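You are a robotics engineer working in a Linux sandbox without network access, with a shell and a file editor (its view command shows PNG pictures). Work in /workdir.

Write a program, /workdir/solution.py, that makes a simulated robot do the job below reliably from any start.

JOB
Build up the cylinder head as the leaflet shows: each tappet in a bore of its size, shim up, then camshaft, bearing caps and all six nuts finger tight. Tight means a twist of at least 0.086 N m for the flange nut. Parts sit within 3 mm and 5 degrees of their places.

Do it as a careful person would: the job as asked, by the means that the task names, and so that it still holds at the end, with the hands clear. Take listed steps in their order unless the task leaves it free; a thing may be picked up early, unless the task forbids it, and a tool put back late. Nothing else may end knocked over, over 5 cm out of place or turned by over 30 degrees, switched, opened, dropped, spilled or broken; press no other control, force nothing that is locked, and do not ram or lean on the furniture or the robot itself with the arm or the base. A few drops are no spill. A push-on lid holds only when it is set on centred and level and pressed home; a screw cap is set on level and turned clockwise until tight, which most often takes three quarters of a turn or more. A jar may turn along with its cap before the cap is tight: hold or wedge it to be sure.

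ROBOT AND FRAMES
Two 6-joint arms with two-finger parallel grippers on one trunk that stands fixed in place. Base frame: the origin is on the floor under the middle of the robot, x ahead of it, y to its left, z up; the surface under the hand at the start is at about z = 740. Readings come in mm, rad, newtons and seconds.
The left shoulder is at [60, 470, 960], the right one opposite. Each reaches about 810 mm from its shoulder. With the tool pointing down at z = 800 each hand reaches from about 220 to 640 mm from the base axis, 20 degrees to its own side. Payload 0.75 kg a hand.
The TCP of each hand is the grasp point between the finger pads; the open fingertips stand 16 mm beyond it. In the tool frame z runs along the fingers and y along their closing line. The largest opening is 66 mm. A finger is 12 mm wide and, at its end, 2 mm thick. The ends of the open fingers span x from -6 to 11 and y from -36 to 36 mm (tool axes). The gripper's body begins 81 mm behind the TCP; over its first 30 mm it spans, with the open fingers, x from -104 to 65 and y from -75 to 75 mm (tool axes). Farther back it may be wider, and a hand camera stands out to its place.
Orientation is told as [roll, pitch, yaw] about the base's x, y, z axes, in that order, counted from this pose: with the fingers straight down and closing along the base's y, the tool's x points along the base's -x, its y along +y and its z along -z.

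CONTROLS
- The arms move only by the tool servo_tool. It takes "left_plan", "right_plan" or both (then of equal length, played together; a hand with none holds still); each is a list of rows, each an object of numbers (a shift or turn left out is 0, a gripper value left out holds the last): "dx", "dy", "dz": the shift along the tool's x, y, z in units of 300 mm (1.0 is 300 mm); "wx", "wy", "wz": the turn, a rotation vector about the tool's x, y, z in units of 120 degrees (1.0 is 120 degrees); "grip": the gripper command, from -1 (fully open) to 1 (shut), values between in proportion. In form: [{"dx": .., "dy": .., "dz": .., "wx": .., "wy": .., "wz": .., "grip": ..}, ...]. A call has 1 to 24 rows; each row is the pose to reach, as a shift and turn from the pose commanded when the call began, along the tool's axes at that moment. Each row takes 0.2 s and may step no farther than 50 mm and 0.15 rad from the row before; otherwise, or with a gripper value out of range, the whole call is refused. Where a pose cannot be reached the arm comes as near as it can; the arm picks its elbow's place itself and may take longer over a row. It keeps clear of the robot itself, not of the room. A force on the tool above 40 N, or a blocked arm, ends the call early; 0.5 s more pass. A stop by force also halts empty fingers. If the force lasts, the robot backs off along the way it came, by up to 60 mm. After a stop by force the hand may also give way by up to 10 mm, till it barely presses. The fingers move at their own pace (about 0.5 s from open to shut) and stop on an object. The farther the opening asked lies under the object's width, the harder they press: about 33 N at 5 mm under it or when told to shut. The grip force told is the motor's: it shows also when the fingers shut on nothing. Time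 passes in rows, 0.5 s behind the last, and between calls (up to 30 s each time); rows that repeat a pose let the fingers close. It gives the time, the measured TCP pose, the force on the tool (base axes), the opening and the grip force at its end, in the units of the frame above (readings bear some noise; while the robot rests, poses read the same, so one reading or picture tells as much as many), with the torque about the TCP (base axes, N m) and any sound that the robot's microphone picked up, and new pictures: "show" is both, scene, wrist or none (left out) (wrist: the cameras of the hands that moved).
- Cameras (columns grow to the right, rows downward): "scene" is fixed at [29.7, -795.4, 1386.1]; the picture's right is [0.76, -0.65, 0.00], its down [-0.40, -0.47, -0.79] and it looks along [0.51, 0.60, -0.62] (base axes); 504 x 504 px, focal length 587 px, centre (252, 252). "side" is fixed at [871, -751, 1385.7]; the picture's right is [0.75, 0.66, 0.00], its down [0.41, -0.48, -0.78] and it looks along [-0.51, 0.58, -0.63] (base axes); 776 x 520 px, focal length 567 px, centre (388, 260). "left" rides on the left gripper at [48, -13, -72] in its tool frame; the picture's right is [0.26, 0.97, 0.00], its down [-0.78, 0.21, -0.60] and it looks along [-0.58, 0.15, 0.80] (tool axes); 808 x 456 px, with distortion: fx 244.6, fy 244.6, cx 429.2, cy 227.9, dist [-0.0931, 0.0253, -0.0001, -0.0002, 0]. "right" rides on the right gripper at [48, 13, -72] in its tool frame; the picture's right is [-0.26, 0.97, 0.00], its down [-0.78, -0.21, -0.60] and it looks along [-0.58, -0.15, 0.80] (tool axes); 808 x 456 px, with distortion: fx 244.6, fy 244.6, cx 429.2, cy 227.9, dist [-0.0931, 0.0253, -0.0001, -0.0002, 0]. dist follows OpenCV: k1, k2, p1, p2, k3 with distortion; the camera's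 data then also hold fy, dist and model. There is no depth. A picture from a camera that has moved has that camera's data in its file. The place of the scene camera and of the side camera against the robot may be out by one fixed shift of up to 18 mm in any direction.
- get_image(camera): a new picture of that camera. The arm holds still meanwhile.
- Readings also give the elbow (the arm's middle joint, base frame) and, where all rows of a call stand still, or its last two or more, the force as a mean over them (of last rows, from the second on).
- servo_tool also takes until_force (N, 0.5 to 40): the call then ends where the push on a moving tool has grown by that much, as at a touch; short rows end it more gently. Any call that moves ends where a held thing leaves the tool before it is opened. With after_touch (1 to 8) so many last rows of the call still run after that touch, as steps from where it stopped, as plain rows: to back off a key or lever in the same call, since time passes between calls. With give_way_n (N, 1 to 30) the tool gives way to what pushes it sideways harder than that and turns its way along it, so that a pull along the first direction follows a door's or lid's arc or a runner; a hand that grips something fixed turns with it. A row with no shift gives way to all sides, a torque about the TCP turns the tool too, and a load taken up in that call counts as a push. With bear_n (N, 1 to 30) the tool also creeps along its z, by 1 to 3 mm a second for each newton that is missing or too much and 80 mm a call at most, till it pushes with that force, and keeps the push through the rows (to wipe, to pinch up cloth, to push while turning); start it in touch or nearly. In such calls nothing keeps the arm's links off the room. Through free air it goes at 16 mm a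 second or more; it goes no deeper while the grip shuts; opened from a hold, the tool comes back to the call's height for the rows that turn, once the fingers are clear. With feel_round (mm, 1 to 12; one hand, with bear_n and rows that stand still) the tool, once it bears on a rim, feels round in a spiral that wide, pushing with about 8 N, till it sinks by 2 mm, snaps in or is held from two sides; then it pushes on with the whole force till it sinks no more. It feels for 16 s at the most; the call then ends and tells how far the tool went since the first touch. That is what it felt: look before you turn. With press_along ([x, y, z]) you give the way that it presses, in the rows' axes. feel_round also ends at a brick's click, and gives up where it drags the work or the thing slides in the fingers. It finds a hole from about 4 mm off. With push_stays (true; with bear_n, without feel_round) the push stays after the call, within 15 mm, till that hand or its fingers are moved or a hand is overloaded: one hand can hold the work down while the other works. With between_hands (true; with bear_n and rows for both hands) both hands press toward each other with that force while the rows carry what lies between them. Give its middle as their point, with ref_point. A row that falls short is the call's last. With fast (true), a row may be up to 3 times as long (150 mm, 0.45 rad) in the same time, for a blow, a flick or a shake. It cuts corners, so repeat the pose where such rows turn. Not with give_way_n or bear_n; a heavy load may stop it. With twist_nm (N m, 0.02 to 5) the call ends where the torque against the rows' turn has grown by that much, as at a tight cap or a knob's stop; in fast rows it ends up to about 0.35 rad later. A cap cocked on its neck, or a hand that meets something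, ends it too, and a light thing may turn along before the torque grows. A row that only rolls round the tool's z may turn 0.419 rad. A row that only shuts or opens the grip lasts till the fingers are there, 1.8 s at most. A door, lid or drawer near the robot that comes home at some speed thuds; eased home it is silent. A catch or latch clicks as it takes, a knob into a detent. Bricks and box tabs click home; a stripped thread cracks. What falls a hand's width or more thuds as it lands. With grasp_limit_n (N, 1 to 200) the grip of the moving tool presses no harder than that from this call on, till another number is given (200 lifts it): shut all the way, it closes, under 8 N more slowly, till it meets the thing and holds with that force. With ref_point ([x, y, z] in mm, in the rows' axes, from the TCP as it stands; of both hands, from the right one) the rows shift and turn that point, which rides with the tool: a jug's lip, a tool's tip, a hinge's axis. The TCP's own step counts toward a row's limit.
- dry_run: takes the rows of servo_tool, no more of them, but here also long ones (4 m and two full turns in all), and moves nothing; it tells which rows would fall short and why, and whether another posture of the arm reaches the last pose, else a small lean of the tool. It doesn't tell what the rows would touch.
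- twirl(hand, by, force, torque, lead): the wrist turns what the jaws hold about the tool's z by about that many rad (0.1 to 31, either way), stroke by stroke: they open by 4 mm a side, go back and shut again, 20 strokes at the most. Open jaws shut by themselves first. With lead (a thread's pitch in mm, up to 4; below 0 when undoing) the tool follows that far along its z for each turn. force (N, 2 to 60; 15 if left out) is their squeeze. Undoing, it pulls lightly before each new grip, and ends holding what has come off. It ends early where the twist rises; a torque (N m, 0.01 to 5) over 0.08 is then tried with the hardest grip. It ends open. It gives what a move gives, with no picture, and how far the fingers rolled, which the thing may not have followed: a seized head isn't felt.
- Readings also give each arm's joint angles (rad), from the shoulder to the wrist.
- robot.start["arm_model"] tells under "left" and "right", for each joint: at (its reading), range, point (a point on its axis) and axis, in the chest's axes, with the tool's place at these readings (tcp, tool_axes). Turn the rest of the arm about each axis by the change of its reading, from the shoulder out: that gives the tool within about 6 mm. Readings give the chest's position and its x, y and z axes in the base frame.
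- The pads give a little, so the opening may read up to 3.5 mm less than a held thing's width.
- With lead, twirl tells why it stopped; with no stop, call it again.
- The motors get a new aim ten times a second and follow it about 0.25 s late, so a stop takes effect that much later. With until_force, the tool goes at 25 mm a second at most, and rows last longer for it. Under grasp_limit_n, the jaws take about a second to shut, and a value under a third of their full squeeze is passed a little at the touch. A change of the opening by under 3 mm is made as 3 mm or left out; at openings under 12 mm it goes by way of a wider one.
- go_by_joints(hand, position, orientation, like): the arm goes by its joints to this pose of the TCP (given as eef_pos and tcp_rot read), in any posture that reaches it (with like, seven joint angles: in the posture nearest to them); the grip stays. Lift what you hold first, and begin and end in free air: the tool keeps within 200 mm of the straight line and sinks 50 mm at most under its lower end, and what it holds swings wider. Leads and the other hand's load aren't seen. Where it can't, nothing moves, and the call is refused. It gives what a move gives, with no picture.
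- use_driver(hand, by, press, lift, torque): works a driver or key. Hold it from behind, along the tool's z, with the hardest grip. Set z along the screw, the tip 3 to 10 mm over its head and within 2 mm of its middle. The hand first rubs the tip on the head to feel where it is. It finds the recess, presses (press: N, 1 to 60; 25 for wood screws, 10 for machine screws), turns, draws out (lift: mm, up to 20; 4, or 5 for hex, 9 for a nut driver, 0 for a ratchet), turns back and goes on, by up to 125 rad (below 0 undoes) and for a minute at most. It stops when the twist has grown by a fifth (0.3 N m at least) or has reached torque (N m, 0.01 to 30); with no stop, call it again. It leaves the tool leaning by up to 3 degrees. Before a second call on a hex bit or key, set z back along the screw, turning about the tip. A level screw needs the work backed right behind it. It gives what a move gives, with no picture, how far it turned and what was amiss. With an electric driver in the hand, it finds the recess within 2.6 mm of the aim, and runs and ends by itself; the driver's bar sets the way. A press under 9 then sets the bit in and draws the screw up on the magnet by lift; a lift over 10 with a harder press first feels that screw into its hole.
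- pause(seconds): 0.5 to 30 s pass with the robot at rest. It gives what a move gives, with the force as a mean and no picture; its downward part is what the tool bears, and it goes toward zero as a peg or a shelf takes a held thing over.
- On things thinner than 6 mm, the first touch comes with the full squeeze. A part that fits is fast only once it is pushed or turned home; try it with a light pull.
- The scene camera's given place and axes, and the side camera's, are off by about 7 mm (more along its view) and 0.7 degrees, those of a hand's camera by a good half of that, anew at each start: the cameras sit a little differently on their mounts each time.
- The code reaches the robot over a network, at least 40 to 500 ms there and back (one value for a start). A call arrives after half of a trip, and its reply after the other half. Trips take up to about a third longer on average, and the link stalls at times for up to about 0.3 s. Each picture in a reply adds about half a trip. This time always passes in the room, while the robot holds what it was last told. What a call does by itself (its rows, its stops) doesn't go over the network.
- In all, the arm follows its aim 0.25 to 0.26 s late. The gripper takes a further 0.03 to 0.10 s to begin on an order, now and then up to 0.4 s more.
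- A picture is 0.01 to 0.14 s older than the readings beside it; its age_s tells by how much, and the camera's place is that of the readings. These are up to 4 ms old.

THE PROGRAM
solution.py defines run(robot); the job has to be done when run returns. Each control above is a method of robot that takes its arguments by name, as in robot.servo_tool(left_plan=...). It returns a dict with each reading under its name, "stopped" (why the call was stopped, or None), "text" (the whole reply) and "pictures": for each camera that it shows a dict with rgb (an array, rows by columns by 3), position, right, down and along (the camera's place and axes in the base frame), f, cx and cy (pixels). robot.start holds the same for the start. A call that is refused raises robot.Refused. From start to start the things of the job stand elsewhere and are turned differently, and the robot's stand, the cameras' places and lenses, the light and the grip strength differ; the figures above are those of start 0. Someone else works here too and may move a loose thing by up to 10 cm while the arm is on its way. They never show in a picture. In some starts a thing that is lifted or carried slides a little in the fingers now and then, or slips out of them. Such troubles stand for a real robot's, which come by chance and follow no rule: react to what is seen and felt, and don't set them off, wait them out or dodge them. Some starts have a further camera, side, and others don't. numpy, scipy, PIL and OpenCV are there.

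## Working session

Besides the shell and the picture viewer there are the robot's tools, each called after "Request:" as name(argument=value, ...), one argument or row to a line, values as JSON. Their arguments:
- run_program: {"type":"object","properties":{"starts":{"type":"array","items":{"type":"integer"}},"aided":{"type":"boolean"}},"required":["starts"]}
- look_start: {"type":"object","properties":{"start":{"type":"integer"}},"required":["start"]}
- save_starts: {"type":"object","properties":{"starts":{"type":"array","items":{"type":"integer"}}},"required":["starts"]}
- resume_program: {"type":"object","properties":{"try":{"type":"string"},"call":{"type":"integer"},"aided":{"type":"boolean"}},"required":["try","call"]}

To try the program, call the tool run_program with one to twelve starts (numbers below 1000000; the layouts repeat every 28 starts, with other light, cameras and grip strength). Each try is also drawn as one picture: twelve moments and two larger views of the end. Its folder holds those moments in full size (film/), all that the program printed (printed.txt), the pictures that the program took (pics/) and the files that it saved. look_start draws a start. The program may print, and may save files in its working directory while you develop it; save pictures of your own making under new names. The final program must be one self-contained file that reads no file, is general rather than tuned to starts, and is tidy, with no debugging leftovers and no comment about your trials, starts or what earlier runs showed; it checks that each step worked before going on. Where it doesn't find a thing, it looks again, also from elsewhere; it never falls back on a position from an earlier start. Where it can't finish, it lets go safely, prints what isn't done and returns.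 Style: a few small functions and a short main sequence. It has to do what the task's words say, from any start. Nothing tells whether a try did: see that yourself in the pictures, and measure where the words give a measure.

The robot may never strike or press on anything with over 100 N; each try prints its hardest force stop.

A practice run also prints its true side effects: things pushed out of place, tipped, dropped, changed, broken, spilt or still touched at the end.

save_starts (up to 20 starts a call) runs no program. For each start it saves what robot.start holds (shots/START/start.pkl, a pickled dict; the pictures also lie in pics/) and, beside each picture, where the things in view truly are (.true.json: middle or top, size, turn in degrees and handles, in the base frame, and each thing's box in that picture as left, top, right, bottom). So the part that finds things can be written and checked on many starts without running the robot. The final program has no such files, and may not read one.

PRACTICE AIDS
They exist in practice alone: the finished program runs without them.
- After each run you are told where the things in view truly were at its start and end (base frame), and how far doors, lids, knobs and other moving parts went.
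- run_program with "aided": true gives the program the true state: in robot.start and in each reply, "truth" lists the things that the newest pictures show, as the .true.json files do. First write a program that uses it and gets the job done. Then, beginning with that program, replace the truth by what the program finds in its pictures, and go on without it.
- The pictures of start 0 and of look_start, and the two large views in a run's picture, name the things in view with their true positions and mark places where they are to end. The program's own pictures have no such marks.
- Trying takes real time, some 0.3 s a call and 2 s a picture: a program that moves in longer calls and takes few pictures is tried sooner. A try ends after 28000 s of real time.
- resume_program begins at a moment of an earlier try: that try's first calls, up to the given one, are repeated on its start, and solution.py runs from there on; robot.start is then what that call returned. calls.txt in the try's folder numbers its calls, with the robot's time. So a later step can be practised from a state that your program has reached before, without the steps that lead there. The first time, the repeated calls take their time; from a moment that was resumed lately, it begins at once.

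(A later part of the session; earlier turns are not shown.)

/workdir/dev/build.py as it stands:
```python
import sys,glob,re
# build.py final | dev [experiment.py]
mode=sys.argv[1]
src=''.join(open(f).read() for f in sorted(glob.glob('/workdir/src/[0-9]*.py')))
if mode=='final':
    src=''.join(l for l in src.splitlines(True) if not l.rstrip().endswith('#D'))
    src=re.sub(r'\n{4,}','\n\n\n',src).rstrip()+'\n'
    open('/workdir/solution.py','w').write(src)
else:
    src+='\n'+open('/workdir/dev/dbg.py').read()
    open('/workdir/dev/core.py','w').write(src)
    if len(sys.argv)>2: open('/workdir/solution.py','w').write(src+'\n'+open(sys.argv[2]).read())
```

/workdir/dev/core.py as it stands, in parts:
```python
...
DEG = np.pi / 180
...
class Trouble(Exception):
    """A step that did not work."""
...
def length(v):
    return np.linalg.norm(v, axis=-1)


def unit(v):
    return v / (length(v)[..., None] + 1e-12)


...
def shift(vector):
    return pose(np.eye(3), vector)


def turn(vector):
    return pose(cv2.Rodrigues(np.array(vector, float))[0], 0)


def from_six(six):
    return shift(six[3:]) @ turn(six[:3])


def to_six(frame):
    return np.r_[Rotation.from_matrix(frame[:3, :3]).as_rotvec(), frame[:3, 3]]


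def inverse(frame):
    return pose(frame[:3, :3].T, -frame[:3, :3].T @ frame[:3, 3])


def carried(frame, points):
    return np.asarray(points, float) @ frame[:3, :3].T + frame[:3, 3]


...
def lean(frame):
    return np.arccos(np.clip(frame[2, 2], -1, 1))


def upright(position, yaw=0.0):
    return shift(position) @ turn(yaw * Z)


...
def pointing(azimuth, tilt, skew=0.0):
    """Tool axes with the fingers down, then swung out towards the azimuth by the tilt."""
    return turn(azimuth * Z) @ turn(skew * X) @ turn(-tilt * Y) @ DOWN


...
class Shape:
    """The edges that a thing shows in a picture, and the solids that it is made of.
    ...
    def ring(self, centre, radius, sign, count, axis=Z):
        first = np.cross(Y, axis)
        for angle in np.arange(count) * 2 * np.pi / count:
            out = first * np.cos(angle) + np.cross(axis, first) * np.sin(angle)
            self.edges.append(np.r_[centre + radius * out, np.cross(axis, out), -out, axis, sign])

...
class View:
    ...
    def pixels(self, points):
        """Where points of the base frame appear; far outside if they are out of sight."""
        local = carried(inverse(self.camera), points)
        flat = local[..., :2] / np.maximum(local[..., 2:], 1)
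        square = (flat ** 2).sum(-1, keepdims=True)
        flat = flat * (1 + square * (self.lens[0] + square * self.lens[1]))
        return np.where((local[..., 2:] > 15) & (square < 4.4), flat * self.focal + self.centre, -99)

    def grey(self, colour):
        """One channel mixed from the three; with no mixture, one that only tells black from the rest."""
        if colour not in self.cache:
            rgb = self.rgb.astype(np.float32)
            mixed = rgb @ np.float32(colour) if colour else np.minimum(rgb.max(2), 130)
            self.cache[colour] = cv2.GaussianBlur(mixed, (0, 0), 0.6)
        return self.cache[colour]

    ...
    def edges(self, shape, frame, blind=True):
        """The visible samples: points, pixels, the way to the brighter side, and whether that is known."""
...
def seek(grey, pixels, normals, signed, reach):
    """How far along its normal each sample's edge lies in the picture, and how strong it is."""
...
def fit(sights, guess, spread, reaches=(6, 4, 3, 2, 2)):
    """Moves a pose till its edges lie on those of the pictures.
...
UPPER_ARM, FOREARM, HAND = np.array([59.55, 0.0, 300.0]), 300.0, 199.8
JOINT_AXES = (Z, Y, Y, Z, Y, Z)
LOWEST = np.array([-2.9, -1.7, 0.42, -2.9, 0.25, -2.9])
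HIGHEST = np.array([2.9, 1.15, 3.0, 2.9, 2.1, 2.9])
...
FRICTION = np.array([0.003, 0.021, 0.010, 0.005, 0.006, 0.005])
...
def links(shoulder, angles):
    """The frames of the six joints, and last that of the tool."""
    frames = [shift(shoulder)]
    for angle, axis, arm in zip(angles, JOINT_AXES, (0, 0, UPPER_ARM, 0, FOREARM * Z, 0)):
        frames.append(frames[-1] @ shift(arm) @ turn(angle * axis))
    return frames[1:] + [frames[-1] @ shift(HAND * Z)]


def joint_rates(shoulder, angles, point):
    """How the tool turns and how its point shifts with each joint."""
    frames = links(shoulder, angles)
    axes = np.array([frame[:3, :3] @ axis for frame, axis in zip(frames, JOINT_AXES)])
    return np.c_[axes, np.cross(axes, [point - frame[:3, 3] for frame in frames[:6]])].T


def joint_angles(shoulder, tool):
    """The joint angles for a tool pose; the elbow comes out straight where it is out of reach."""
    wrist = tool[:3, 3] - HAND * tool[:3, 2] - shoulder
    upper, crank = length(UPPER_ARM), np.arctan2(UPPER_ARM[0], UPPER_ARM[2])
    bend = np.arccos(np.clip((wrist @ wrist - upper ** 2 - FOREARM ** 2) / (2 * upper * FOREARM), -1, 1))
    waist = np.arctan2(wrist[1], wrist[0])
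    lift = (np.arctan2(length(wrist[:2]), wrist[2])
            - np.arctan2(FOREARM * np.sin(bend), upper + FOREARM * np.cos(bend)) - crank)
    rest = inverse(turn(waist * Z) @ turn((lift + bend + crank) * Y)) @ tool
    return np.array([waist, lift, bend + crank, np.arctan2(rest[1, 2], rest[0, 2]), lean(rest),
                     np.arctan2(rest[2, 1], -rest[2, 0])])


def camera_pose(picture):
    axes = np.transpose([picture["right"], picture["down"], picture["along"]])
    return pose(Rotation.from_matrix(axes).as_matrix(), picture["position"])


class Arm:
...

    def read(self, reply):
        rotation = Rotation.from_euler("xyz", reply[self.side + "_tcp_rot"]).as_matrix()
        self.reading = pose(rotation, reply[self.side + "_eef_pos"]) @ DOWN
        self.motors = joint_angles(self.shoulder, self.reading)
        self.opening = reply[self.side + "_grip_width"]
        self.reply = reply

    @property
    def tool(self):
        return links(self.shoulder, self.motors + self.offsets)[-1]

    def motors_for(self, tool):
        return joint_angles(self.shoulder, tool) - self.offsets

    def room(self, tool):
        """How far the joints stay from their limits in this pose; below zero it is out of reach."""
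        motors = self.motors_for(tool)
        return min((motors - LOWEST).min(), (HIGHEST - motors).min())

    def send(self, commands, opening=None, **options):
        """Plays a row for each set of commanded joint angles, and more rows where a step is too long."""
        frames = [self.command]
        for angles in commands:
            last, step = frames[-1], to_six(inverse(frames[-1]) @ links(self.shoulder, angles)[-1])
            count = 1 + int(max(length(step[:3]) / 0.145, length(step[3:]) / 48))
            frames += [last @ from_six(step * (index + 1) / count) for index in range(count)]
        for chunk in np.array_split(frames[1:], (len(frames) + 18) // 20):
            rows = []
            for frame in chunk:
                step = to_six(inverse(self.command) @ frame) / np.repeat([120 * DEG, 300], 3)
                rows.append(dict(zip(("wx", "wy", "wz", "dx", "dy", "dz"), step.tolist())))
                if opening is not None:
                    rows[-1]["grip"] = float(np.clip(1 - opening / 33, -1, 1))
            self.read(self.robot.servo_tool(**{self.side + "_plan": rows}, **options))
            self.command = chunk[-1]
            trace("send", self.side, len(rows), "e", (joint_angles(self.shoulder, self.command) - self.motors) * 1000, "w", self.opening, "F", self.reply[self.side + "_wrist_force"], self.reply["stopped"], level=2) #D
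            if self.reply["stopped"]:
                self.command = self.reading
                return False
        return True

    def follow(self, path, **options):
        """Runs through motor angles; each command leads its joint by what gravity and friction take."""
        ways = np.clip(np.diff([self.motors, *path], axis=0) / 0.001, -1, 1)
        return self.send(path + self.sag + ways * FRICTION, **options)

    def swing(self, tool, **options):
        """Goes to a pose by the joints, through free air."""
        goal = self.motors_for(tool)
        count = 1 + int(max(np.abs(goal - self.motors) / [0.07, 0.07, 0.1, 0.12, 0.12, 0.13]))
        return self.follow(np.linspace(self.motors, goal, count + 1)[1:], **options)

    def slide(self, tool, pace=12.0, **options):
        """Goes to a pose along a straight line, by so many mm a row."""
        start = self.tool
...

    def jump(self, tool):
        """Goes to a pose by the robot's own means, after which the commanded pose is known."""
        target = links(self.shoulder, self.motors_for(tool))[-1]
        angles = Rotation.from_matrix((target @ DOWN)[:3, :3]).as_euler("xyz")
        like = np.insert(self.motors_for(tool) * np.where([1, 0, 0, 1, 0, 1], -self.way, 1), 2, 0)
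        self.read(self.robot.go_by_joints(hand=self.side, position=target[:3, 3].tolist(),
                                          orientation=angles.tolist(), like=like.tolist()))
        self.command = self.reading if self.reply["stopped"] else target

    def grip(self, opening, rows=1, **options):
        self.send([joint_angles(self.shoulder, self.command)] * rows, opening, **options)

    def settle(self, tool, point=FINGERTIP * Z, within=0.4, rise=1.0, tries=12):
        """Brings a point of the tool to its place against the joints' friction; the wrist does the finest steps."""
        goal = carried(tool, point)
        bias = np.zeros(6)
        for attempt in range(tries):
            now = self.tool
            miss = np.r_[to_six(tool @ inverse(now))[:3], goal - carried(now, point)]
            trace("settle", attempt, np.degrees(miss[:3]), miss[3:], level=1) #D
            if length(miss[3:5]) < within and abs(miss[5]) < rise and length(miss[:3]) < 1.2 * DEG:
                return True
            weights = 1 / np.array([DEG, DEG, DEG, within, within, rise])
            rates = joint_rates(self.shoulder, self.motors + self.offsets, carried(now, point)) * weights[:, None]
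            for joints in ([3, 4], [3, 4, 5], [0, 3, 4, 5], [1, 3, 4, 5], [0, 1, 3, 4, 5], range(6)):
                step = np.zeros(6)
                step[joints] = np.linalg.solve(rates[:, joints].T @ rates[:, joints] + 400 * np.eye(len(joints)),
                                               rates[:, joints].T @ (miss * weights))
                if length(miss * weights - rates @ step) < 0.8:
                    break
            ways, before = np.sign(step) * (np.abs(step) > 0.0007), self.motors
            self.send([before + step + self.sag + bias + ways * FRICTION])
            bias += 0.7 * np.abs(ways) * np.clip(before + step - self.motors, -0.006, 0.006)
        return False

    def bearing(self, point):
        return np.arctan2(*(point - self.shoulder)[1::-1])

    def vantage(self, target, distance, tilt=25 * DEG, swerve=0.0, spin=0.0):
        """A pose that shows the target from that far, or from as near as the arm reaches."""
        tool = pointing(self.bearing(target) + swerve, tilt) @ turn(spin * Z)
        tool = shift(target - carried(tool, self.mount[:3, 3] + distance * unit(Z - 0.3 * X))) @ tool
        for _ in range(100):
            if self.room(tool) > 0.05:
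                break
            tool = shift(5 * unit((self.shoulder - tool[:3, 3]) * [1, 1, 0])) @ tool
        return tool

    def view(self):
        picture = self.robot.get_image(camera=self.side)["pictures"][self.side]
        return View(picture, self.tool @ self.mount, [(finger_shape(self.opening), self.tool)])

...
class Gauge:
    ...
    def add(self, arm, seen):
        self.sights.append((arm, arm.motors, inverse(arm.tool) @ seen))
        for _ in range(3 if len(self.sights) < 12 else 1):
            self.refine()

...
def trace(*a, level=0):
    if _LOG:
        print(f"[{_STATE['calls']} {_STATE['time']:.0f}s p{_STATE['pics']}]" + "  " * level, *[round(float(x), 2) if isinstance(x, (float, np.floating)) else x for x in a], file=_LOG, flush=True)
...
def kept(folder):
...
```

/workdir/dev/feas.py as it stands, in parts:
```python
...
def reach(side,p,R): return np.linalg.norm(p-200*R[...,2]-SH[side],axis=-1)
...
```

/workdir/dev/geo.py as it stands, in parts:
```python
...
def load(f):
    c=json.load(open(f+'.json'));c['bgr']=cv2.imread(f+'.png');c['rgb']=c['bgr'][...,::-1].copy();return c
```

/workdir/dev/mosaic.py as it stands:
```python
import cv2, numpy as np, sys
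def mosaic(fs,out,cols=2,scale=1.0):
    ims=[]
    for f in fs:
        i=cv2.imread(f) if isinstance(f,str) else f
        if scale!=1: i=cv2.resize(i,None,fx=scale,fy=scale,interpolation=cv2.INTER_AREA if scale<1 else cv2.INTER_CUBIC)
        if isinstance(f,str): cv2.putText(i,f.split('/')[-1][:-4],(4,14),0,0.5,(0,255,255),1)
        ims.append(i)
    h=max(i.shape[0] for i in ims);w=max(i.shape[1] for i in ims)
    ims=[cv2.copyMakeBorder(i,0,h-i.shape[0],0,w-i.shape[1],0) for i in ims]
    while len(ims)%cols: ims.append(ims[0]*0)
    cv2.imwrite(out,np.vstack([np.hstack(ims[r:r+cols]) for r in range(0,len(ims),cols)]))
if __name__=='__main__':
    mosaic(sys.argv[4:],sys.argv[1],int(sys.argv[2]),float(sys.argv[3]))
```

View /workdir/tmp/a.png

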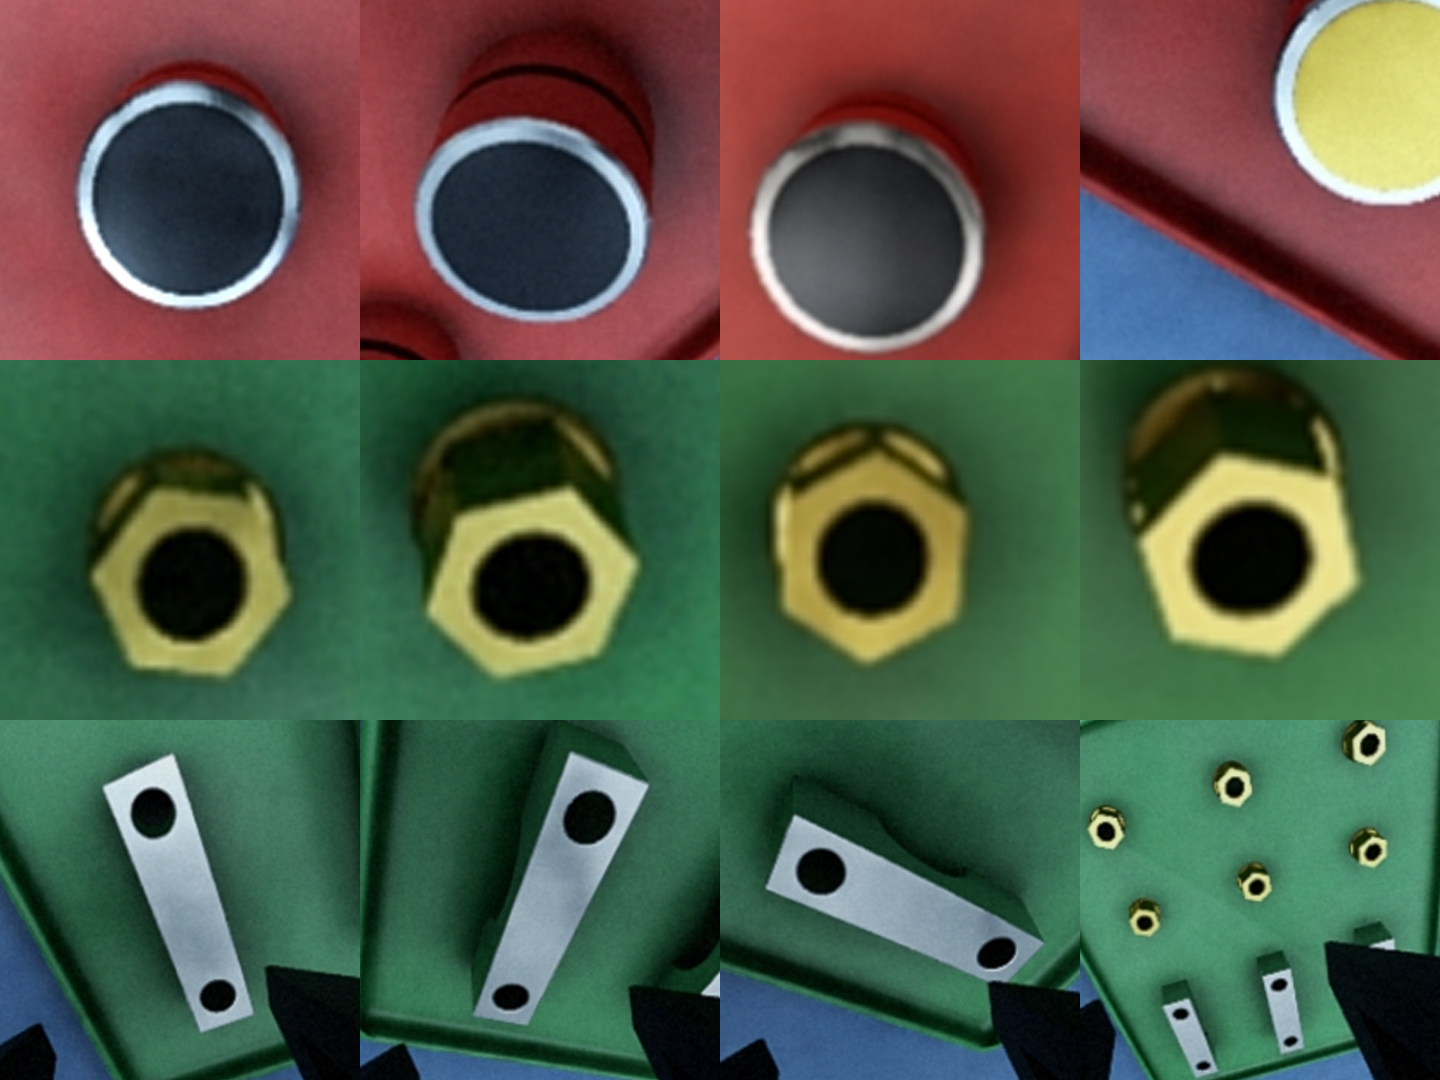

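View /workdir/tmp/b.png

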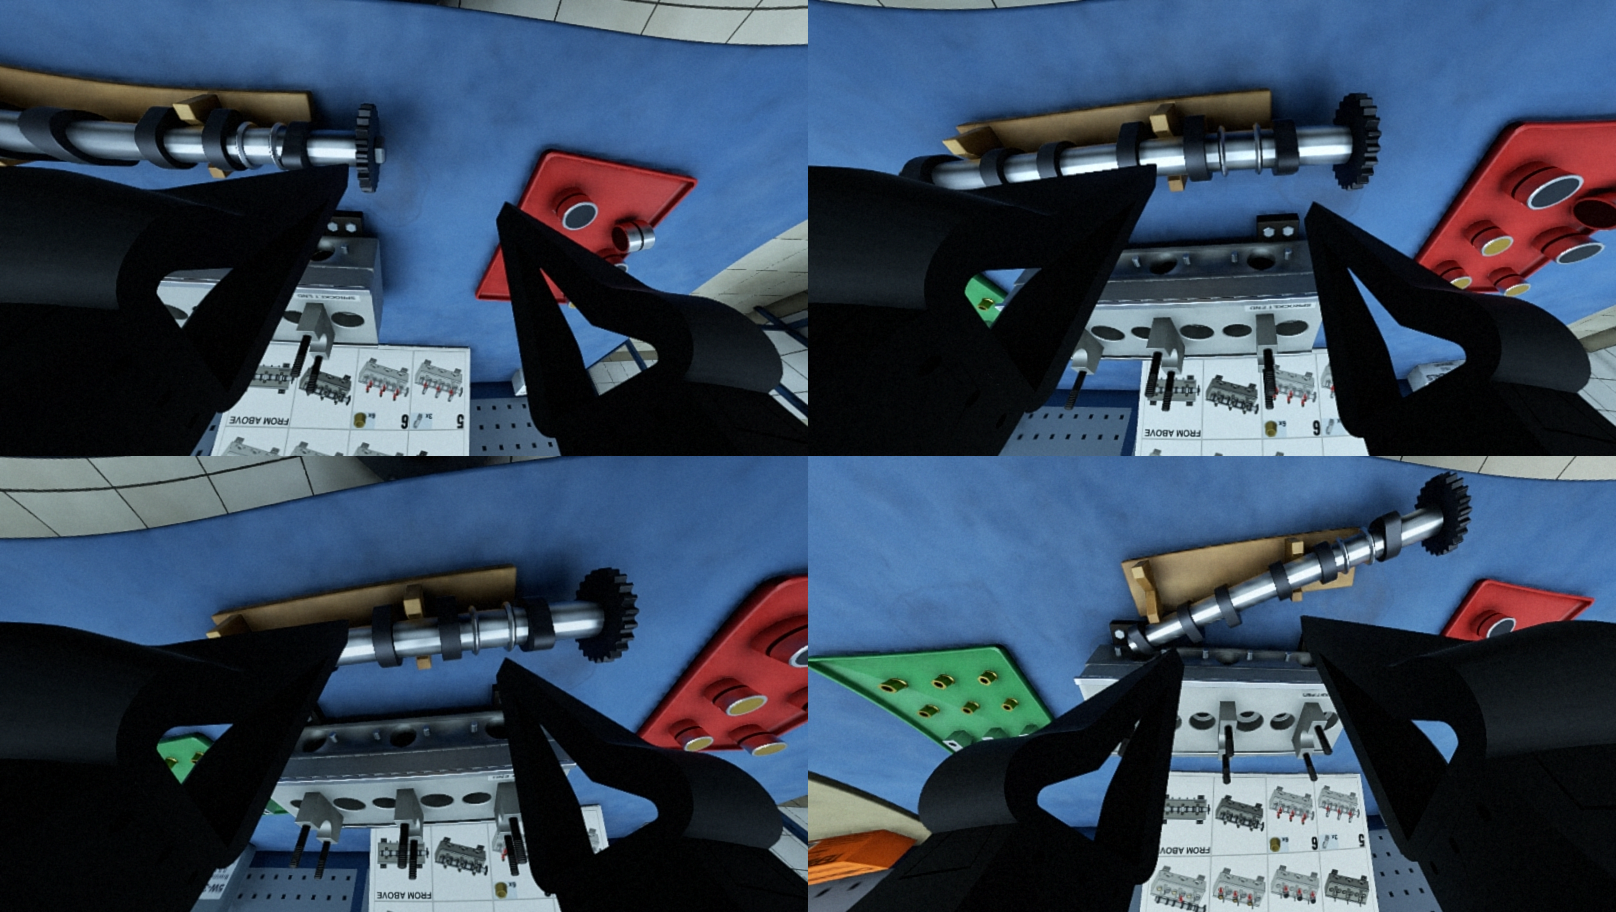

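```bash
cd /workdir; ls runs; cat runs/011*/trace.txt | cut -c1-150; python3 - <<'E'
import json,glob,collections
c=collections.Counter()
for s in range(28):
    seen={}
    for f in glob.glob(f'shots/{s}/pics/*.true.json'):
        d=json.load(open(f))
        for t in (d if isinstance(d,list) else d.get('things',d)):
            seen[(t['name'],tuple(t['centre']))]=t
    for t in seen.values(): c[t['name'],round(t.get('tilt',0) or 0)]+=1
print(c); print(list(seen.values())[:2])
E
```

```text
003_start4
004_start0
005_start0
006_start0
007_start0
007_start1
007_start2
008_start13
008_start17
008_start19
008_start2
008_start4
008_start7
009_start17
009_start19
009_start7
010_start0
011_start0
[2 3s p0] pitch got [-1.8  1.4 -3.6] e [2. 4. 4. 2. 3. 2.] F [-1.6  0.2  1.4] M [0.02, 0.13, 0.0]
[3 4s p0] pitch got [-1.8  1.4 -3.6] e [2. 3. 5. 2. 1. 2.] F [-1.8  0.3  1.7] M [0.02, 0.14, -0.04]
[4 5s p0] pitch got [-1.8  1.4 -3.6] e [ 2.  2.  6.  2. -0.  2.] F [-1.5  0.3  1.5] M [0.0, 0.18, -0.04]
[5 6s p0] pitch got [-1.8  1.4 -3.6] e [ 2.  2.  7.  2. -2.  2.] F [-1.8  0.3  1.7] M [-0.01, 0.14, -0.03]
[6 8s p0] pitch got [-1.6  0.6 -4.8] e [ 2.  4.  8. -2. -3.  2.] F [-3.  -0.   0.7] M [0.04, -0.11, 0.01]
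[7 9s p0] pitch got [-1.9  0.7 -5.1] e [ 2.  4.  9. -2. -3.  2.] F [-4.1  0.4 -0.4] M [0.03, -0.15, -0.03]
[8 10s p0] pitch got [-1.9  0.7 -5.1] e [ 2.  3. 10. -2. -4.  2.] F [-4.4 -0.4 -0.3] M [0.06, -0.14, -0.02]
[9 11s p0] pitch got [-1.9  0.7 -5.1] e [ 2.  3. 11. -2. -6.  2.] F [-5.  -0.1 -0. ] M [0.04, -0.13, -0.03]
[10 12s p0] pitch got [-1.9  0.7 -5.1] e [ 2.  2. 12. -2. -7.  2.] F [-4.8  0.3  0.1] M [0.08, -0.1, -0.02]
[11 14s p0] pitch got [-1.9  0.7 -5.1] e [ 2.  2. 14. -2. -9.  2.] F [-4.7 -0.2 -0.3] M [0.02, -0.17, -0.02]
[12 15s p0] pitch got [-3.4  0.7 -6.7] e [ 2.  7.  8. -2.  7.  2.] F [-6.6 -0.1 -1.4] M [-0.02, -0.17, -0.01]
[13 16s p0] pitch got [-3.4  0.7 -6.7] e [ 2.  7.  9. -2.  5.  2.] F [-7.4  0.2 -1.6] M [-0.02, -0.15, -0.02]
[14 17s p0] pitch got [-3.4  0.7 -6.7] e [ 2.  6. 10. -2.  4.  2.] F [-7.1  0.1 -1.5] M [0.0, -0.12, -0.02]
[15 18s p0] pitch got [-3.4  0.7 -6.7] e [ 2.  5. 11. -2.  2.  2.] F [-7.1  0.2 -1.2] M [-0.03, -0.13, -0.04]
[16 20s p0] pitch got [-3.4  0.7 -6.7] e [ 2.  5. 12. -2.  1.  2.] F [-7.   0.4 -1.6] M [-0.04, -0.13, -0.02]
[17 21s p0] pitch got [-3.4  0.7 -6.7] e [ 2.  4. 13. -2. -1.  2.] F [-7.1  0.5 -1.2] M [-0.05, -0.08, -0.02]
[18 22s p0] pitch got [-3.3  0.7 -6.7] e [ 2.  4. 14. -2. -2.  2.] F [-7.7  0.2 -1. ] M [-0.02, -0.13, -0.04]
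[19 23s p0] pitch got [-3.3  0.7 -6.7] e [ 2.  3. 15. -2. -4.  2.] F [-7.1  0.2 -1. ] M [-0.04, -0.15, 0.02]
[20 24s p0] pitch got [-3.   0.8 -7.5] e [ 2.  6. 14. -2. -3.  2.] F [-7.   0.1 -1.1] M [-0.04, -0.12, 0.0]
[21 25s p0] pitch got [-3.   0.8 -7.5] e [ 2.  5. 14. -2. -5.  2.] F [-6.9  0.2 -1.2] M [-0.03, -0.15, 0.03]
[22 27s p0] pitch got [-3.   0.8 -7.2] e [ 2.  5. 15. -2. -4.  2.] F [-7.1  0.2 -1.5] M [-0.04, -0.13, 0.01]
[23 28s p0] pitch got [-3.   0.7 -6.7] e [ 2.  6. 12. -2. -1.  2.] F [-7.1 -0.2 -1.5] M [-0.04, -0.14, -0.01]
[24 29s p0] pitch got [-3.   0.7 -6.7] e [ 2.  5. 13. -2. -2.  2.] F [-5.8  0.3 -1. ] M [-0.05, -0.15, -0.03]
[25 30s p0] pitch got [-3.   0.7 -6.7] e [ 2.  5. 14. -2. -4.  2.] F [-5.1  0.3 -1. ] M [0.01, -0.13, 0.0]
[26 31s p0] roll got [-2.9  0.7 -6.4] e [ 2.  5. 12. -2. -2.  0.] F [-6.9  0.1 -1.1] M [-0.07, -0.11, 0.01]
[27 32s p0] roll got [-2.9  0.7 -6.4] e [ 2.  5. 12. -2. -2. -2.] F [-7.2  0.3 -1.3] M [-0.02, -0.12, -0.04]
[28 34s p0] roll got [-2.6  0.5 -5.9] e [ 2.  7.  7. -2.  3.  1.] F [-7.  -0.  -1.5] M [0.05, -0.13, 0.02]
[29 35s p0] roll got [-2.6  0.5 -5.9] e [ 2.  7.  7. -2.  3. -1.] F [-7.  -0.  -1.4] M [0.0, -0.12, 0.02]
[30 36s p0] roll got [-2.6  0.5 -5.9] e [ 2.  7.  7. -2.  3. -3.] F [-7.2 -0.1 -1.6] M [0.02, -0.14, 0.03]
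[31 37s p0] roll got [-2.6  0.5 -5.9] e [ 2.  7.  7. -2.  3. -5.] F [-5.1  0.2 -0.3] M [0.03, -0.06, 0.02]
[32 38s p0] roll got [-2.5  0.2 -5.9] e [ 0.  7.  7.  3.  3. -7.] F [-2.8  0.2  1. ] M [-0.02, 0.16, 0.01]
[33 40s p0] roll got [-2.5  0.2 -5.9] e [ 0.  7.  7.  3.  3. -9.] F [-2.2 -0.2  1. ] M [-0.03, 0.15, 0.01]
[34 41s p0] roll got [-2.5  0.2 -5.9] e [  0.   7.   7.   3.   3. -11.] F [-2.6  0.6  1.1] M [-0.05, 0.18, -0.01]
[35 42s p0] roll got [-2.8  0.2 -6.1] e [ 0.  7.  7.  3.  5. -6.] F [-6.  -0.2 -0.7] M [0.06, -0.14, 0.04]
[36 43s p0] roll got [-2.8  0.2 -6.1] e [ 0.  7.  7.  3.  5. -8.] F [-6.4 -0.5 -0.9] M [0.06, -0.16, 0.01]
[37 44s p0] roll got [-2.8  0.2 -6.1] e [  0.   7.   7.   3.   5. -10.] F [-3. -0.  0.] M [0.02, -0.02, 0.01]
[38 46s p0] roll got [-3.2  0.2 -6.4] e [ 0.  7.  7.  2.  6. -3.] F [-5.5 -0.4 -0.7] M [0.07, -0.16, 0.0]
[39 47s p0] roll got [-3.2  0.2 -6.4] e [ 0.  7.  7.  2.  6. -5.] F [-6.6 -0.5 -1.2] M [0.03, -0.14, 0.0]
[40 48s p0] roll got [-3.2  0.2 -6.4] e [ 0.  7.  7.  2.  6. -7.] F [-6.7 -0.3 -0.9] M [0.07, -0.15, 0.01]
[41 49s p0] roll got [-2.5  0.2 -6.1] e [ 0.  7.  7.  2.  1. -2.] F [-3.6 -0.2  0.1] M [0.03, 0.15, -0.01]
[42 50s p0] roll got [-2.5  0.2 -6.1] e [ 0.  7.  7.  2.  1. -4.] F [ 0.1 -0.   1. ] M [0.01, 0.16, 0.02]
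[43 51s p0] roll got [-2.5  0.2 -6.1] e [ 0.  7.  7.  2.  1. -6.] F [ 0.3 -0.1  1.6] M [0.0, 0.12, -0.01]
[44 53s p0] roll got [-2.5  0.2 -6.1] e [ 0.  7.  7.  2.  1. -8.] F [0.4 0.1 1.4] M [0.04, 0.15, 0.02]
[45 54s p0] roll got [-2.8  0.1 -6.3] e [ 0.  7.  7.  2.  3. -3.] F [-6.5 -0.1 -1.1] M [0.02, -0.12, 0.03]
[46 55s p0] roll got [-2.8  0.1 -6.3] e [ 0.  7.  7.  2.  3. -5.] F [-6.6 -0.5 -0.9] M [0.05, -0.12, 0.01]
[47 56s p0] roll got [-2.8  0.1 -6.3] e [ 0.  7.  7.  2.  3. -7.] F [-5.2 -0.3 -0.7] M [0.03, -0.08, 0.04]
[48 58s p0] roll got [-2.8  0.1 -6.3] e [ 0.  7.  7.  2.  3. -9.] F [-5.2 -0.3 -0.7] M [0.02, -0.08, 0.0]
[49 59s p0] roll got [-2.9  0.1 -6.3] e [ 0.  7.  7.  2.  3. -6.] F [-4.7 -0.3 -0.5] M [0.05, -0.14, -0.02]
[50 60s p0] toggle got [-2.8  0.1 -6.3] e [ 0.  7.  7.  2.  3. -8.] F [-2.1 -0.5  1. ] M [-0.01, 0.13, 0.02]
[51 61s p0] toggle got [-2.7 -0.1 -6.3] e [0. 7. 7. 0. 3. 1.] F [-5.  -0.  -0.7] M [0.05, -0.12, -0.04]
[52 62s p0] toggle got [-2.7 -0.1 -6.3] e [ 0.  7.  7.  0.  3. -3.] F [-2.2  0.1  1. ] M [0.0, 0.18, -0.01]
[53 64s p0] toggle got [-2.5 -0.6 -6.3] e [ 0.  7.  7. -2.  3.  6.] F [-5.5 -0.1 -0.7] M [0.03, -0.14, -0.01]
[54 65s p0] toggle got [-2.3 -0.5 -6.2] e [  0.   7.   7.   0.   1. -12.] F [-2.7 -0.1  0.9] M [-0.06, 0.15, 0.04]
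[55 66s p0] toggle got [-1.8  0.1 -6.2] e [ 0.  7.  7.  2. -1.  4.] F [-1.8 -0.3  1. ] M [-0.02, 0.12, -0.01]
[56 67s p0] toggle got [-2.4 -0.8 -6.3] e [ 0.  7.  7. -2.  1. -6.] F [-5.3 -0.3 -0.9] M [0.02, -0.12, 0.03]
[57 68s p0] toggle got [-1.9 -0.1 -6.2] e [ 0.  7.  7.  2. -1. -3.] F [-2.6  0.2  0.6] M [-0.04, -0.15, -0.04]
Counter({('flange nut', 0): 168, ('large tappet', 0): 84, ('small tappet', 0): 84, ('bearing cap', 0): 84, ('camshaft', 0): 26, ('camshaft', 123): 1, ('camshaft', 34): 1})
[{'name': 'large tappet', 'centre': [534.0, 360.0, 757.0], 'size': [33.0, 33.0, 27.0], 'yaw': -96.0, 'tilt': 0, 'foot_top_z': [744.0, 771.0], 'box': [501, 233, 508, 251]}, {'name': 'small tappet', 'centre': [526.0, 291.0, 757.0], 'size': [28.0, 28.0, 27.0], 'yaw': -96.0, 'tilt': 0, 'foot_top_z': [744.0, 771.0], 'box': [471, 220, 489, 242]}]
```

```bash
cd /workdir; python3 - <<'E'
import pickle,numpy as np
d=pickle.load(open('shots/24/start.pkl','rb'))
for j in d['arm_model']['right']['joints'] if 'joints' in d['arm_model']['right'] else d['arm_model']['right']: print(j)
lay=pickle.load(open('tmp/layouts.pkl','rb'))
for s,(H,th) in lay.items():
    th=list(th.values()) if isinstance(th,dict) else th
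    g=lambda n:[t for t in th if n in t['name']]
    c=g('camshaft')[0]
    print(s,H[:2,3].round(),'cam',c['centre'][:2],c['yaw'],'tap',np.mean([t['centre'][:2] for t in g('tappet')],0).round(),'nut',np.mean([t['centre'][:2] for t in g('nut')],0).round(),'cap',np.mean([t['centre'][:2] for t in g('cap')],0).round(),g('cap')[0]['yaw'])
E
python3 dev/mosaic.py tmp/a.png 3 1 shots/1/pics/000_scene.png shots/4/pics/000_scene.png shots/24/pics/000_scene.png shots/27/pics/000_scene.png shots/21/pics/000_scene.png shots/2/pics/000_scene.png
```

```text
at
range
point
axis
slides
tcp
tool_axes
0 [ 512. -160.] cam [334.0, -122.0] -93.0 tap [444. 185.] nut [ 498. -430.] cap [ 597. -455.] -104.0
1 [ 402. -115.] cam [543.0, -148.0] -94.0 tap [402. 246.] nut [ 332. -437.] cap [ 422. -486.] -118.0
2 [448. -38.] cam [293.0, -45.0] -93.0 tap [375. 261.] nut [ 426. -349.] cap [ 528. -356.] -94.0
3 [ 520. -102.] cam [361.0, -143.0] -92.0 tap [420. 204.] nut [ 442. -490.] cap [ 530. -437.] -59.0
4 [448.   5.] cam [455.0, -244.0] 175.0 tap [469. 282.] nut [ 420. -362.] cap [ 521. -375.] -97.0
5 [ 510. -105.] cam [318.0, -101.0] -84.0 tap [548. 238.] nut [ 455. -466.] cap [ 554. -442.] -76.0
6 [545. -40.] cam [374.0, -35.0] -99.0 tap [638. 264.] nut [ 490. -403.] cap [ 591. -418.] -99.0
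7 [512.  40.] cam [365.0, 62.0] -89.0 tap [394. 344.] nut [ 449. -262.] cap [ 546. -230.] -72.0
8 [545. -65.] cam [371.0, -91.0] -89.0 tap [514. 258.] nut [ 532. -391.] cap [ 628. -425.] -109.0
9 [ 468. -128.] cam [274.0, -62.0] -93.0 tap [481. 199.] nut [ 332. -430.] cap [ 431. -453.] -103.0
10 [505.  28.] cam [327.0, 52.0] -89.0 tap [503. 326.] nut [ 496. -318.] cap [ 594. -289.] -74.0
11 [ 600. -125.] cam [458.0, -117.0] -91.0 tap [543. 226.] nut [ 519. -415.] cap [ 620. -429.] -98.0
12 [600. -22.] cam [413.0, 6.0] -95.0 tap [550. 326.] nut [ 564. -290.] cap [ 650. -345.] -122.0
13 [550. -55.] cam [380.0, -94.0] -100.0 tap [520. 290.] nut [ 434. -388.] cap [ 528. -429.] -113.0
14 [615. -80.] cam [430.0, -67.0] -90.0 tap [621. 223.] nut [ 444. -440.] cap [ 546. -439.] -89.0
15 [505.  30.] cam [352.0, 42.0] -93.0 tap [514. 334.] nut [ 463. -310.] cap [ 565. -318.] -94.0
16 [ 562. -112.] cam [392.0, -115.0] -86.0 tap [462. 180.] nut [ 445. -462.] cap [ 545. -441.] -78.0
17 [490. -10.] cam [338.0, 2.0] -101.0 tap [479. 339.] nut [ 373. -340.] cap [ 475. -346.] -93.0
18 [565.  10.] cam [351.0, -32.0] -89.0 tap [579. 327.] nut [ 524. -335.] cap [ 626. -345.] -96.0
19 [455. -65.] cam [285.0, -55.0] -89.0 tap [395. 280.] nut [ 475. -416.] cap [ 576. -402.] -82.0
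20 [510. -98.] cam [340.0, -72.0] -82.0 tap [442. 230.] nut [ 398. -426.] cap [ 486. -374.] -59.0
21 [598.  35.] cam [464.0, 7.0] -91.0 tap [629. 366.] nut [ 500. -292.] cap [ 599. -311.] -101.0
22 [ 458. -122.] cam [284.0, -102.0] -87.0 tap [472. 166.] nut [ 449. -410.] cap [ 551. -413.] -92.0
23 [592. -75.] cam [434.0, -86.0] -92.0 tap [636. 252.] nut [ 535. -405.] cap [ 634. -427.] -102.0
24 [ 432. -155.] cam [284.0, -154.0] -103.0 tap [454. 180.] nut [ 406. -438.] cap [ 508. -447.] -95.0
25 [605. -20.] cam [428.0, 4.0] -92.0 tap [632. 349.] nut [ 565. -321.] cap [ 663. -348.] -105.0
26 [462. -68.] cam [301.0, -74.0] -97.0 tap [425. 292.] nut [ 398. -424.] cap [ 493. -387.] -68.0
27 [602. -15.] cam [445.0, 21.0] -86.0 tap [530. 326.] nut [ 554. -303.] cap [ 654. -282.] -78.0
```

View /workdir/tmp/a.png

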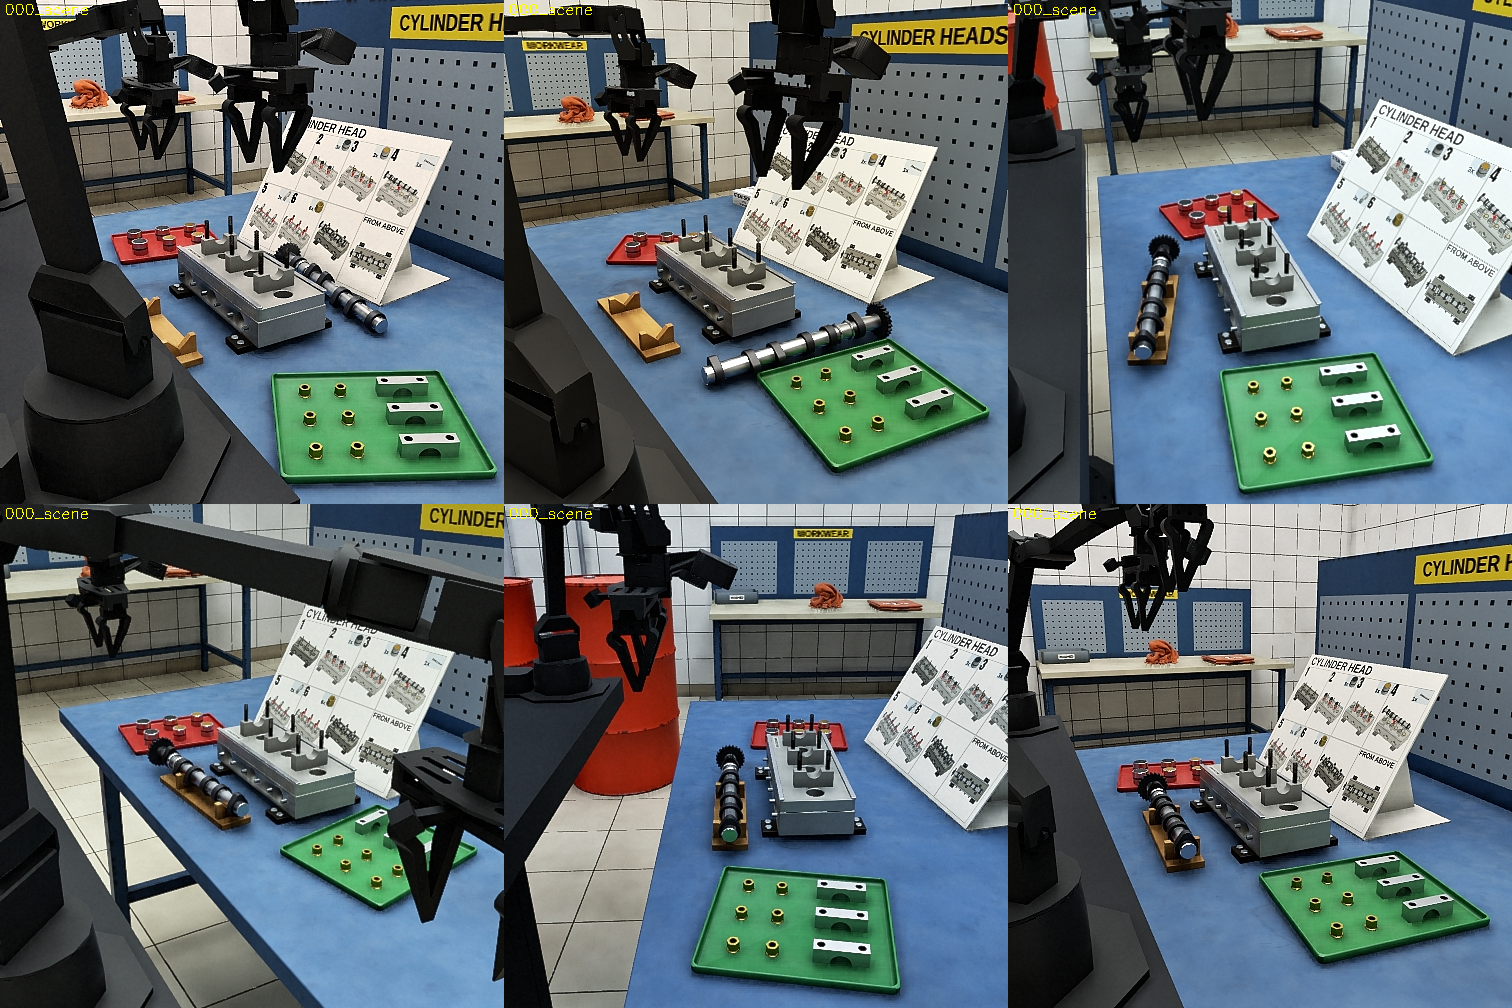

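```bash
cd /workdir; python3 - <<'E'
import re
s=open('src/4_arm.py').read()
old=s[s.index('def joint_angles'):s.index('def camera_pose')]
new='''def joint_angles(shoulder, tool):
    """The joint angles for one tool pose or many; the elbow comes out straight where it is out of reach."""
    wrist = tool[..., :3, 3] - HAND * tool[..., :3, 2] - shoulder
    upper, crank = length(UPPER_ARM), np.arctan2(UPPER_ARM[0], UPPER_ARM[2])
    bend = np.arccos(np.clip((length(wrist) ** 2 - upper ** 2 - FOREARM ** 2) / (2 * upper * FOREARM), -1, 1))
    waist = np.arctan2(wrist[..., 1], wrist[..., 0])
    lift = (np.arctan2(length(wrist[..., :2]), wrist[..., 2])
            - np.arctan2(FOREARM * np.sin(bend), upper + FOREARM * np.cos(bend)) - crank)
    forearm = Rotation.from_euler("ZY", np.stack([waist, lift + bend + crank], -1))
    rest = forearm.inv().as_matrix() @ tool[..., :3, :3]
    return np.stack([waist, lift, bend + crank, np.arctan2(rest[..., 1, 2], rest[..., 0, 2]), lean(rest),
                     np.arctan2(rest[..., 2, 1], -rest[..., 2, 0])], -1)


'''
s=s.replace(old,new)
old=s[s.index('    def room('):s.index('    def jump(')]
new='''    def room(self, tool):
        """How far the joints stay from their limits in this pose; below zero it is out of reach."""
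        motors = self.motors_for(tool)
        return np.minimum(motors - LOWEST, HIGHEST - motors).min(-1)

    def drawn_in(self, tool):
        """The pose, brought as much nearer to the shoulder as the arm needs to reach it with ease."""
        wrist = tool[:3, 3] - HAND * tool[:3, 2] - self.shoulder
        excess = length(wrist[:2]) - np.sqrt(EASY_REACH ** 2 - wrist[2] ** 2)
        return shift(-max(excess, 0) * unit(wrist * [1, 1, 0])) @ tool

    def send(self, commands, opening=None, **options):
        """Plays a row for each commanded pose, and more rows where a step is too long."""
        frames = [self.command]
        for command in commands:
            last, step = frames[-1], to_six(inverse(frames[-1]) @ command)
            count = 1 + int(max(length(step[:3]) / 0.145, length(step[3:]) / 48))
            frames += [last @ from_six(step * (index + 1) / count) for index in range(count)]
        for chunk in np.array_split(frames[1:], (len(frames) + 22) // 24):
            rows = []
            for frame in chunk:
                step = to_six(inverse(self.command) @ frame) / np.repeat([120 * DEG, 300], 3)
                rows.append(dict(zip(("wx", "wy", "wz", "dx", "dy", "dz"), step.tolist())))
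                if opening is not None:
                    rows[-1]["grip"] = float(np.clip(1 - opening / 33, -1, 1))
            self.read(self.robot.servo_tool(**{self.side + "_plan": rows}, **options))
            self.command = chunk[-1]
            trace("send", self.side, len(rows), "at", self.tool[:3, 3].round(1), "e", (self.lag * 1000).round(), "w", self.opening, "F", self.reply[self.side + "_wrist_force"], self.reply["stopped"] or "", level=2) #D
            if self.reply["stopped"]:
                self.command = self.reading
                return False
        return True

    def follow(self, path, **options):
        """Runs through motor angles; each command leads its joint by what gravity and friction take."""
        if np.any(path < LOWEST - 0.1) or np.any(path > HIGHEST + 0.1):
            raise Trouble("the way is out of reach")
        ways = np.clip(np.diff([self.motors, *path], axis=0) / 0.001, -1, 1)
        return self.send([links(self.shoulder, angles)[-1] for angles in path + self.sag + ways * FRICTION], **options)

    def swing(self, tool, **options):
        """Goes to a pose by the joints, through free air."""
        goal = self.motors_for(tool)
        count = 1 + int(max(np.abs(goal - self.motors) / [0.07, 0.07, 0.1, 0.12, 0.12, 0.13]))
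        return self.follow(np.linspace(self.motors, goal, count + 1)[1:], **options)

    def slide(self, *stops, pace=12.0, **options):
        """Goes through poses along straight lines, by so many mm a row."""
        path = []
        for start, end in zip((self.tool, *stops), stops):
            step = to_six(inverse(start) @ end)
            count = 1 + int(max(length(step[3:]), 200 * length(step[:3])) / pace)
            path += [start @ from_six(step * (index + 1) / count) for index in range(count)]
        return self.follow(self.motors_for(np.array(path)), **options)

'''
s=s.replace(old,new)
old=s[s.index('    def grip('):s.index('    def bearing(')]
new='''    def grip(self, opening, rows=1, **options):
        self.send([self.command] * rows, opening, **options)

    def nudge(self, miss, point, slack):
        """Shifts a point of the tool by a little, taking up the slack that friction leaves in each joint.

        slack holds the lags at which the joints start to move, and is put right by what happens.
        """
        rates = joint_rates(self.shoulder, self.motors + self.offsets, carried(self.tool, point))
        response, step, before = np.linalg.inv(rates)[:, 3:], np.zeros(3), self.motors
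        for _ in range(20):
            lag = self.lag + response @ step
            step += 0.5 * (miss - rates[3:] @ (lag - np.clip(lag, *slack)))
        self.send([shift(step * min(1, (4 + length(miss)) / length(step))) @ self.command] * 2)
        slack[0] = np.where(self.motors < before - 0.001, self.lag, np.minimum(slack[0], self.lag))
        slack[1] = np.where(self.motors > before + 0.001, self.lag, np.maximum(slack[1], self.lag))

    def settle(self, goal, point, within=0.4, tries=10):
        """Brings a point of the tool over the goal and down to its height."""
        slack = np.array([np.minimum(self.sag - FRICTION, self.lag), np.maximum(self.sag + FRICTION, self.lag)])
        for _ in range(tries):
            miss = goal - carried(self.tool, point)
            trace("settle", miss, level=1) #D
            if length(miss[:2]) < within and miss[2] > -2 * within:
                return True
            self.nudge(np.minimum(miss, [np.inf, np.inf, 0]), point, slack)
        return False

'''
s=s.replace(old,new)
old=s[s.index('    def vantage('):s.index('    def view(')]
new='''    def vantage(self, target, distance, tilt=25 * DEG, swerve=0.0, spin=0.0):
        """A pose that shows the target from that far, or from as near as the arm reaches."""
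        for lower in np.arange(0, 1, 0.05):
            tool = pointing(self.bearing(target) + swerve, tilt - lower) @ turn(spin * Z)
            tool = shift(target - carried(tool, self.mount[:3, 3] + distance * unit(Z - 0.3 * X))) @ tool
            if self.room(self.drawn_in(tool)) > 0.05:
                return self.drawn_in(tool)
        raise Trouble("no place to look from")

'''
s=s.replace(old,new)
s=s.replace('''    def motors_for(self''','''    @property
    def lag(self):
        return joint_angles(self.shoulder, self.command) - self.motors

    def motors_for(self''')
s=s.replace('JOINT_AXES = (Z','EASY_REACH = 585.0\nJOINT_AXES = (Z')
open('src/4_arm.py','w').write(s)
s=open('src/1_geometry.py').read()
s=s.replace('np.clip(frame[2, 2], -1, 1)','np.clip(frame[..., 2, 2], -1, 1)')
open('src/1_geometry.py','w').write(s)
E
cat >> src/2_shapes.py <<'E'
E
python3 dev/build.py dev; cd dev; cat > /tmp/m.py <<'E'
from core import *
from mosaic import mosaic
V=kept('../runs/009_start19');W=kept('../runs/009_start17');U=kept('../runs/009_start7')
def rect(v,c,z,r,k,yaw=0):
    t=np.arange(-r,r,1/k)+.5/k;g=np.stack([*np.meshgrid(t,t),0*np.add.outer(t,t)],-1)
    P=carried(upright([c[0],c[1],z],yaw),g)
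    return cv2.remap(v.rgb[...,::-1],v.pixels(P).astype(np.float32),None,cv2.INTER_CUBIC)
def ringfit(views,c,radii,signs,z,colour):
    out=[]
    for r,sg in zip(radii,signs):
        best=[]
        for rr in np.arange(r-1,r+1.01,.1):
            sh=Shape(colour);sh.ring(np.zeros(3),rr,sg,60)
            res=[]
            for v in views:
                f,share,n=fit([(v,sh)],upright([c[0],c[1],z]),[1e-5,1e-5,1e-5,9,9,1e-3],(5,3,2,2))
                p,px,nn,si=v.edges(sh,f);g,st=seek(v.grey(colour),px,nn,si,3);res.append(np.median(g))
            best.append((abs(np.mean(res)),rr,f[:3,3]))
        out.append(min(best,key=lambda b:b[0])[1:])
    return out
for A in (V,W,U):
    print('large',ringfit(A[0:3],A[0].info['target'],(16.3,14),(1,-1),771,(0,.5,.5)),A[0].info['target'])
    print('nut',ringfit(A[15:17],A[15].info['target'],(4,),(-1,),756,(.5,.5,0)),A[15].info['target'])
print('small',ringfit(V[6:7],[392,245],(14,11.6),(1,-1),771,(0,0,1)))
t=[t for t in V[19].info['truth'] if list(t['centre'])==list(V[19].info['target'])][0];print(t)
ims=[rect(v,t['centre'],764,36,5,np.radians(t['yaw'])) for v in V[19:22]]
for A in (V,W,U):
    t=[t for t in A[15].info['truth'] if list(t['centre'])==list(A[15].info['target'])][0];print(t)
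    ims.append(rect(A[16],t['centre'],756,12,15,np.radians(t['yaw'])))
mosaic(ims,'../tmp/a.png',3,1)
E
cp /tmp/m.py m1.py; python3 m1.py
```

```text
large [(np.float64(16.299999999999997), array([397.96, 316.85, 771.  ])), (np.float64(13.399999999999999), array([398.94, 316.92, 771.  ]))] [399.0, 314.0, 757.0]
nut [(np.float64(3.1), array([ 460.11, -476.56,  756.  ]))] [460.0, -476.0, 750.0]
large [(np.float64(15.899999999999999), array([493.81, 369.51, 771.  ])), (np.float64(13.1), array([489.46, 371.94, 771.  ]))] [489.0, 373.0, 757.0]
nut [(np.float64(4.100000000000001), array([ 346.41, -399.72,  756.  ]))] [347.0, -397.0, 750.0]
large [(np.float64(16.799999999999997), array([389.18, 376.27, 771.  ])), (np.float64(13.799999999999997), array([390.34, 376.52, 771.  ]))] [388.0, 378.0, 757.0]
nut [(np.float64(3.1), array([ 444.48, -326.32,  756.  ]))] [445.0, -325.0, 750.0]
small [(np.float64(13.299999999999999), array([390.84, 247.2 , 771.  ])), (np.float64(10.6), array([392.54, 245.13, 771.  ]))]
{'name': 'bearing cap', 'centre': [584.0, -459.0, 754.0], 'size': [16.0, 62.0, 20.0], 'yaw': -82.0, 'tilt': 0, 'foot_top_z': [744.0, 764.0]}
{'name': 'flange nut', 'centre': [460.0, -476.0, 750.0], 'size': [15.0, 15.0, 12.0], 'yaw': -82.0, 'tilt': 0, 'foot_top_z': [744.0, 756.0]}
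{'name': 'flange nut', 'centre': [347.0, -397.0, 750.0], 'size': [15.0, 15.0, 12.0], 'yaw': -93.0, 'tilt': 0, 'foot_top_z': [744.0, 756.0]}
{'name': 'flange nut', 'centre': [445.0, -325.0, 750.0], 'size': [15.0, 15.0, 12.0], 'yaw': -72.0, 'tilt': 0, 'foot_top_z': [744.0, 756.0]}
```

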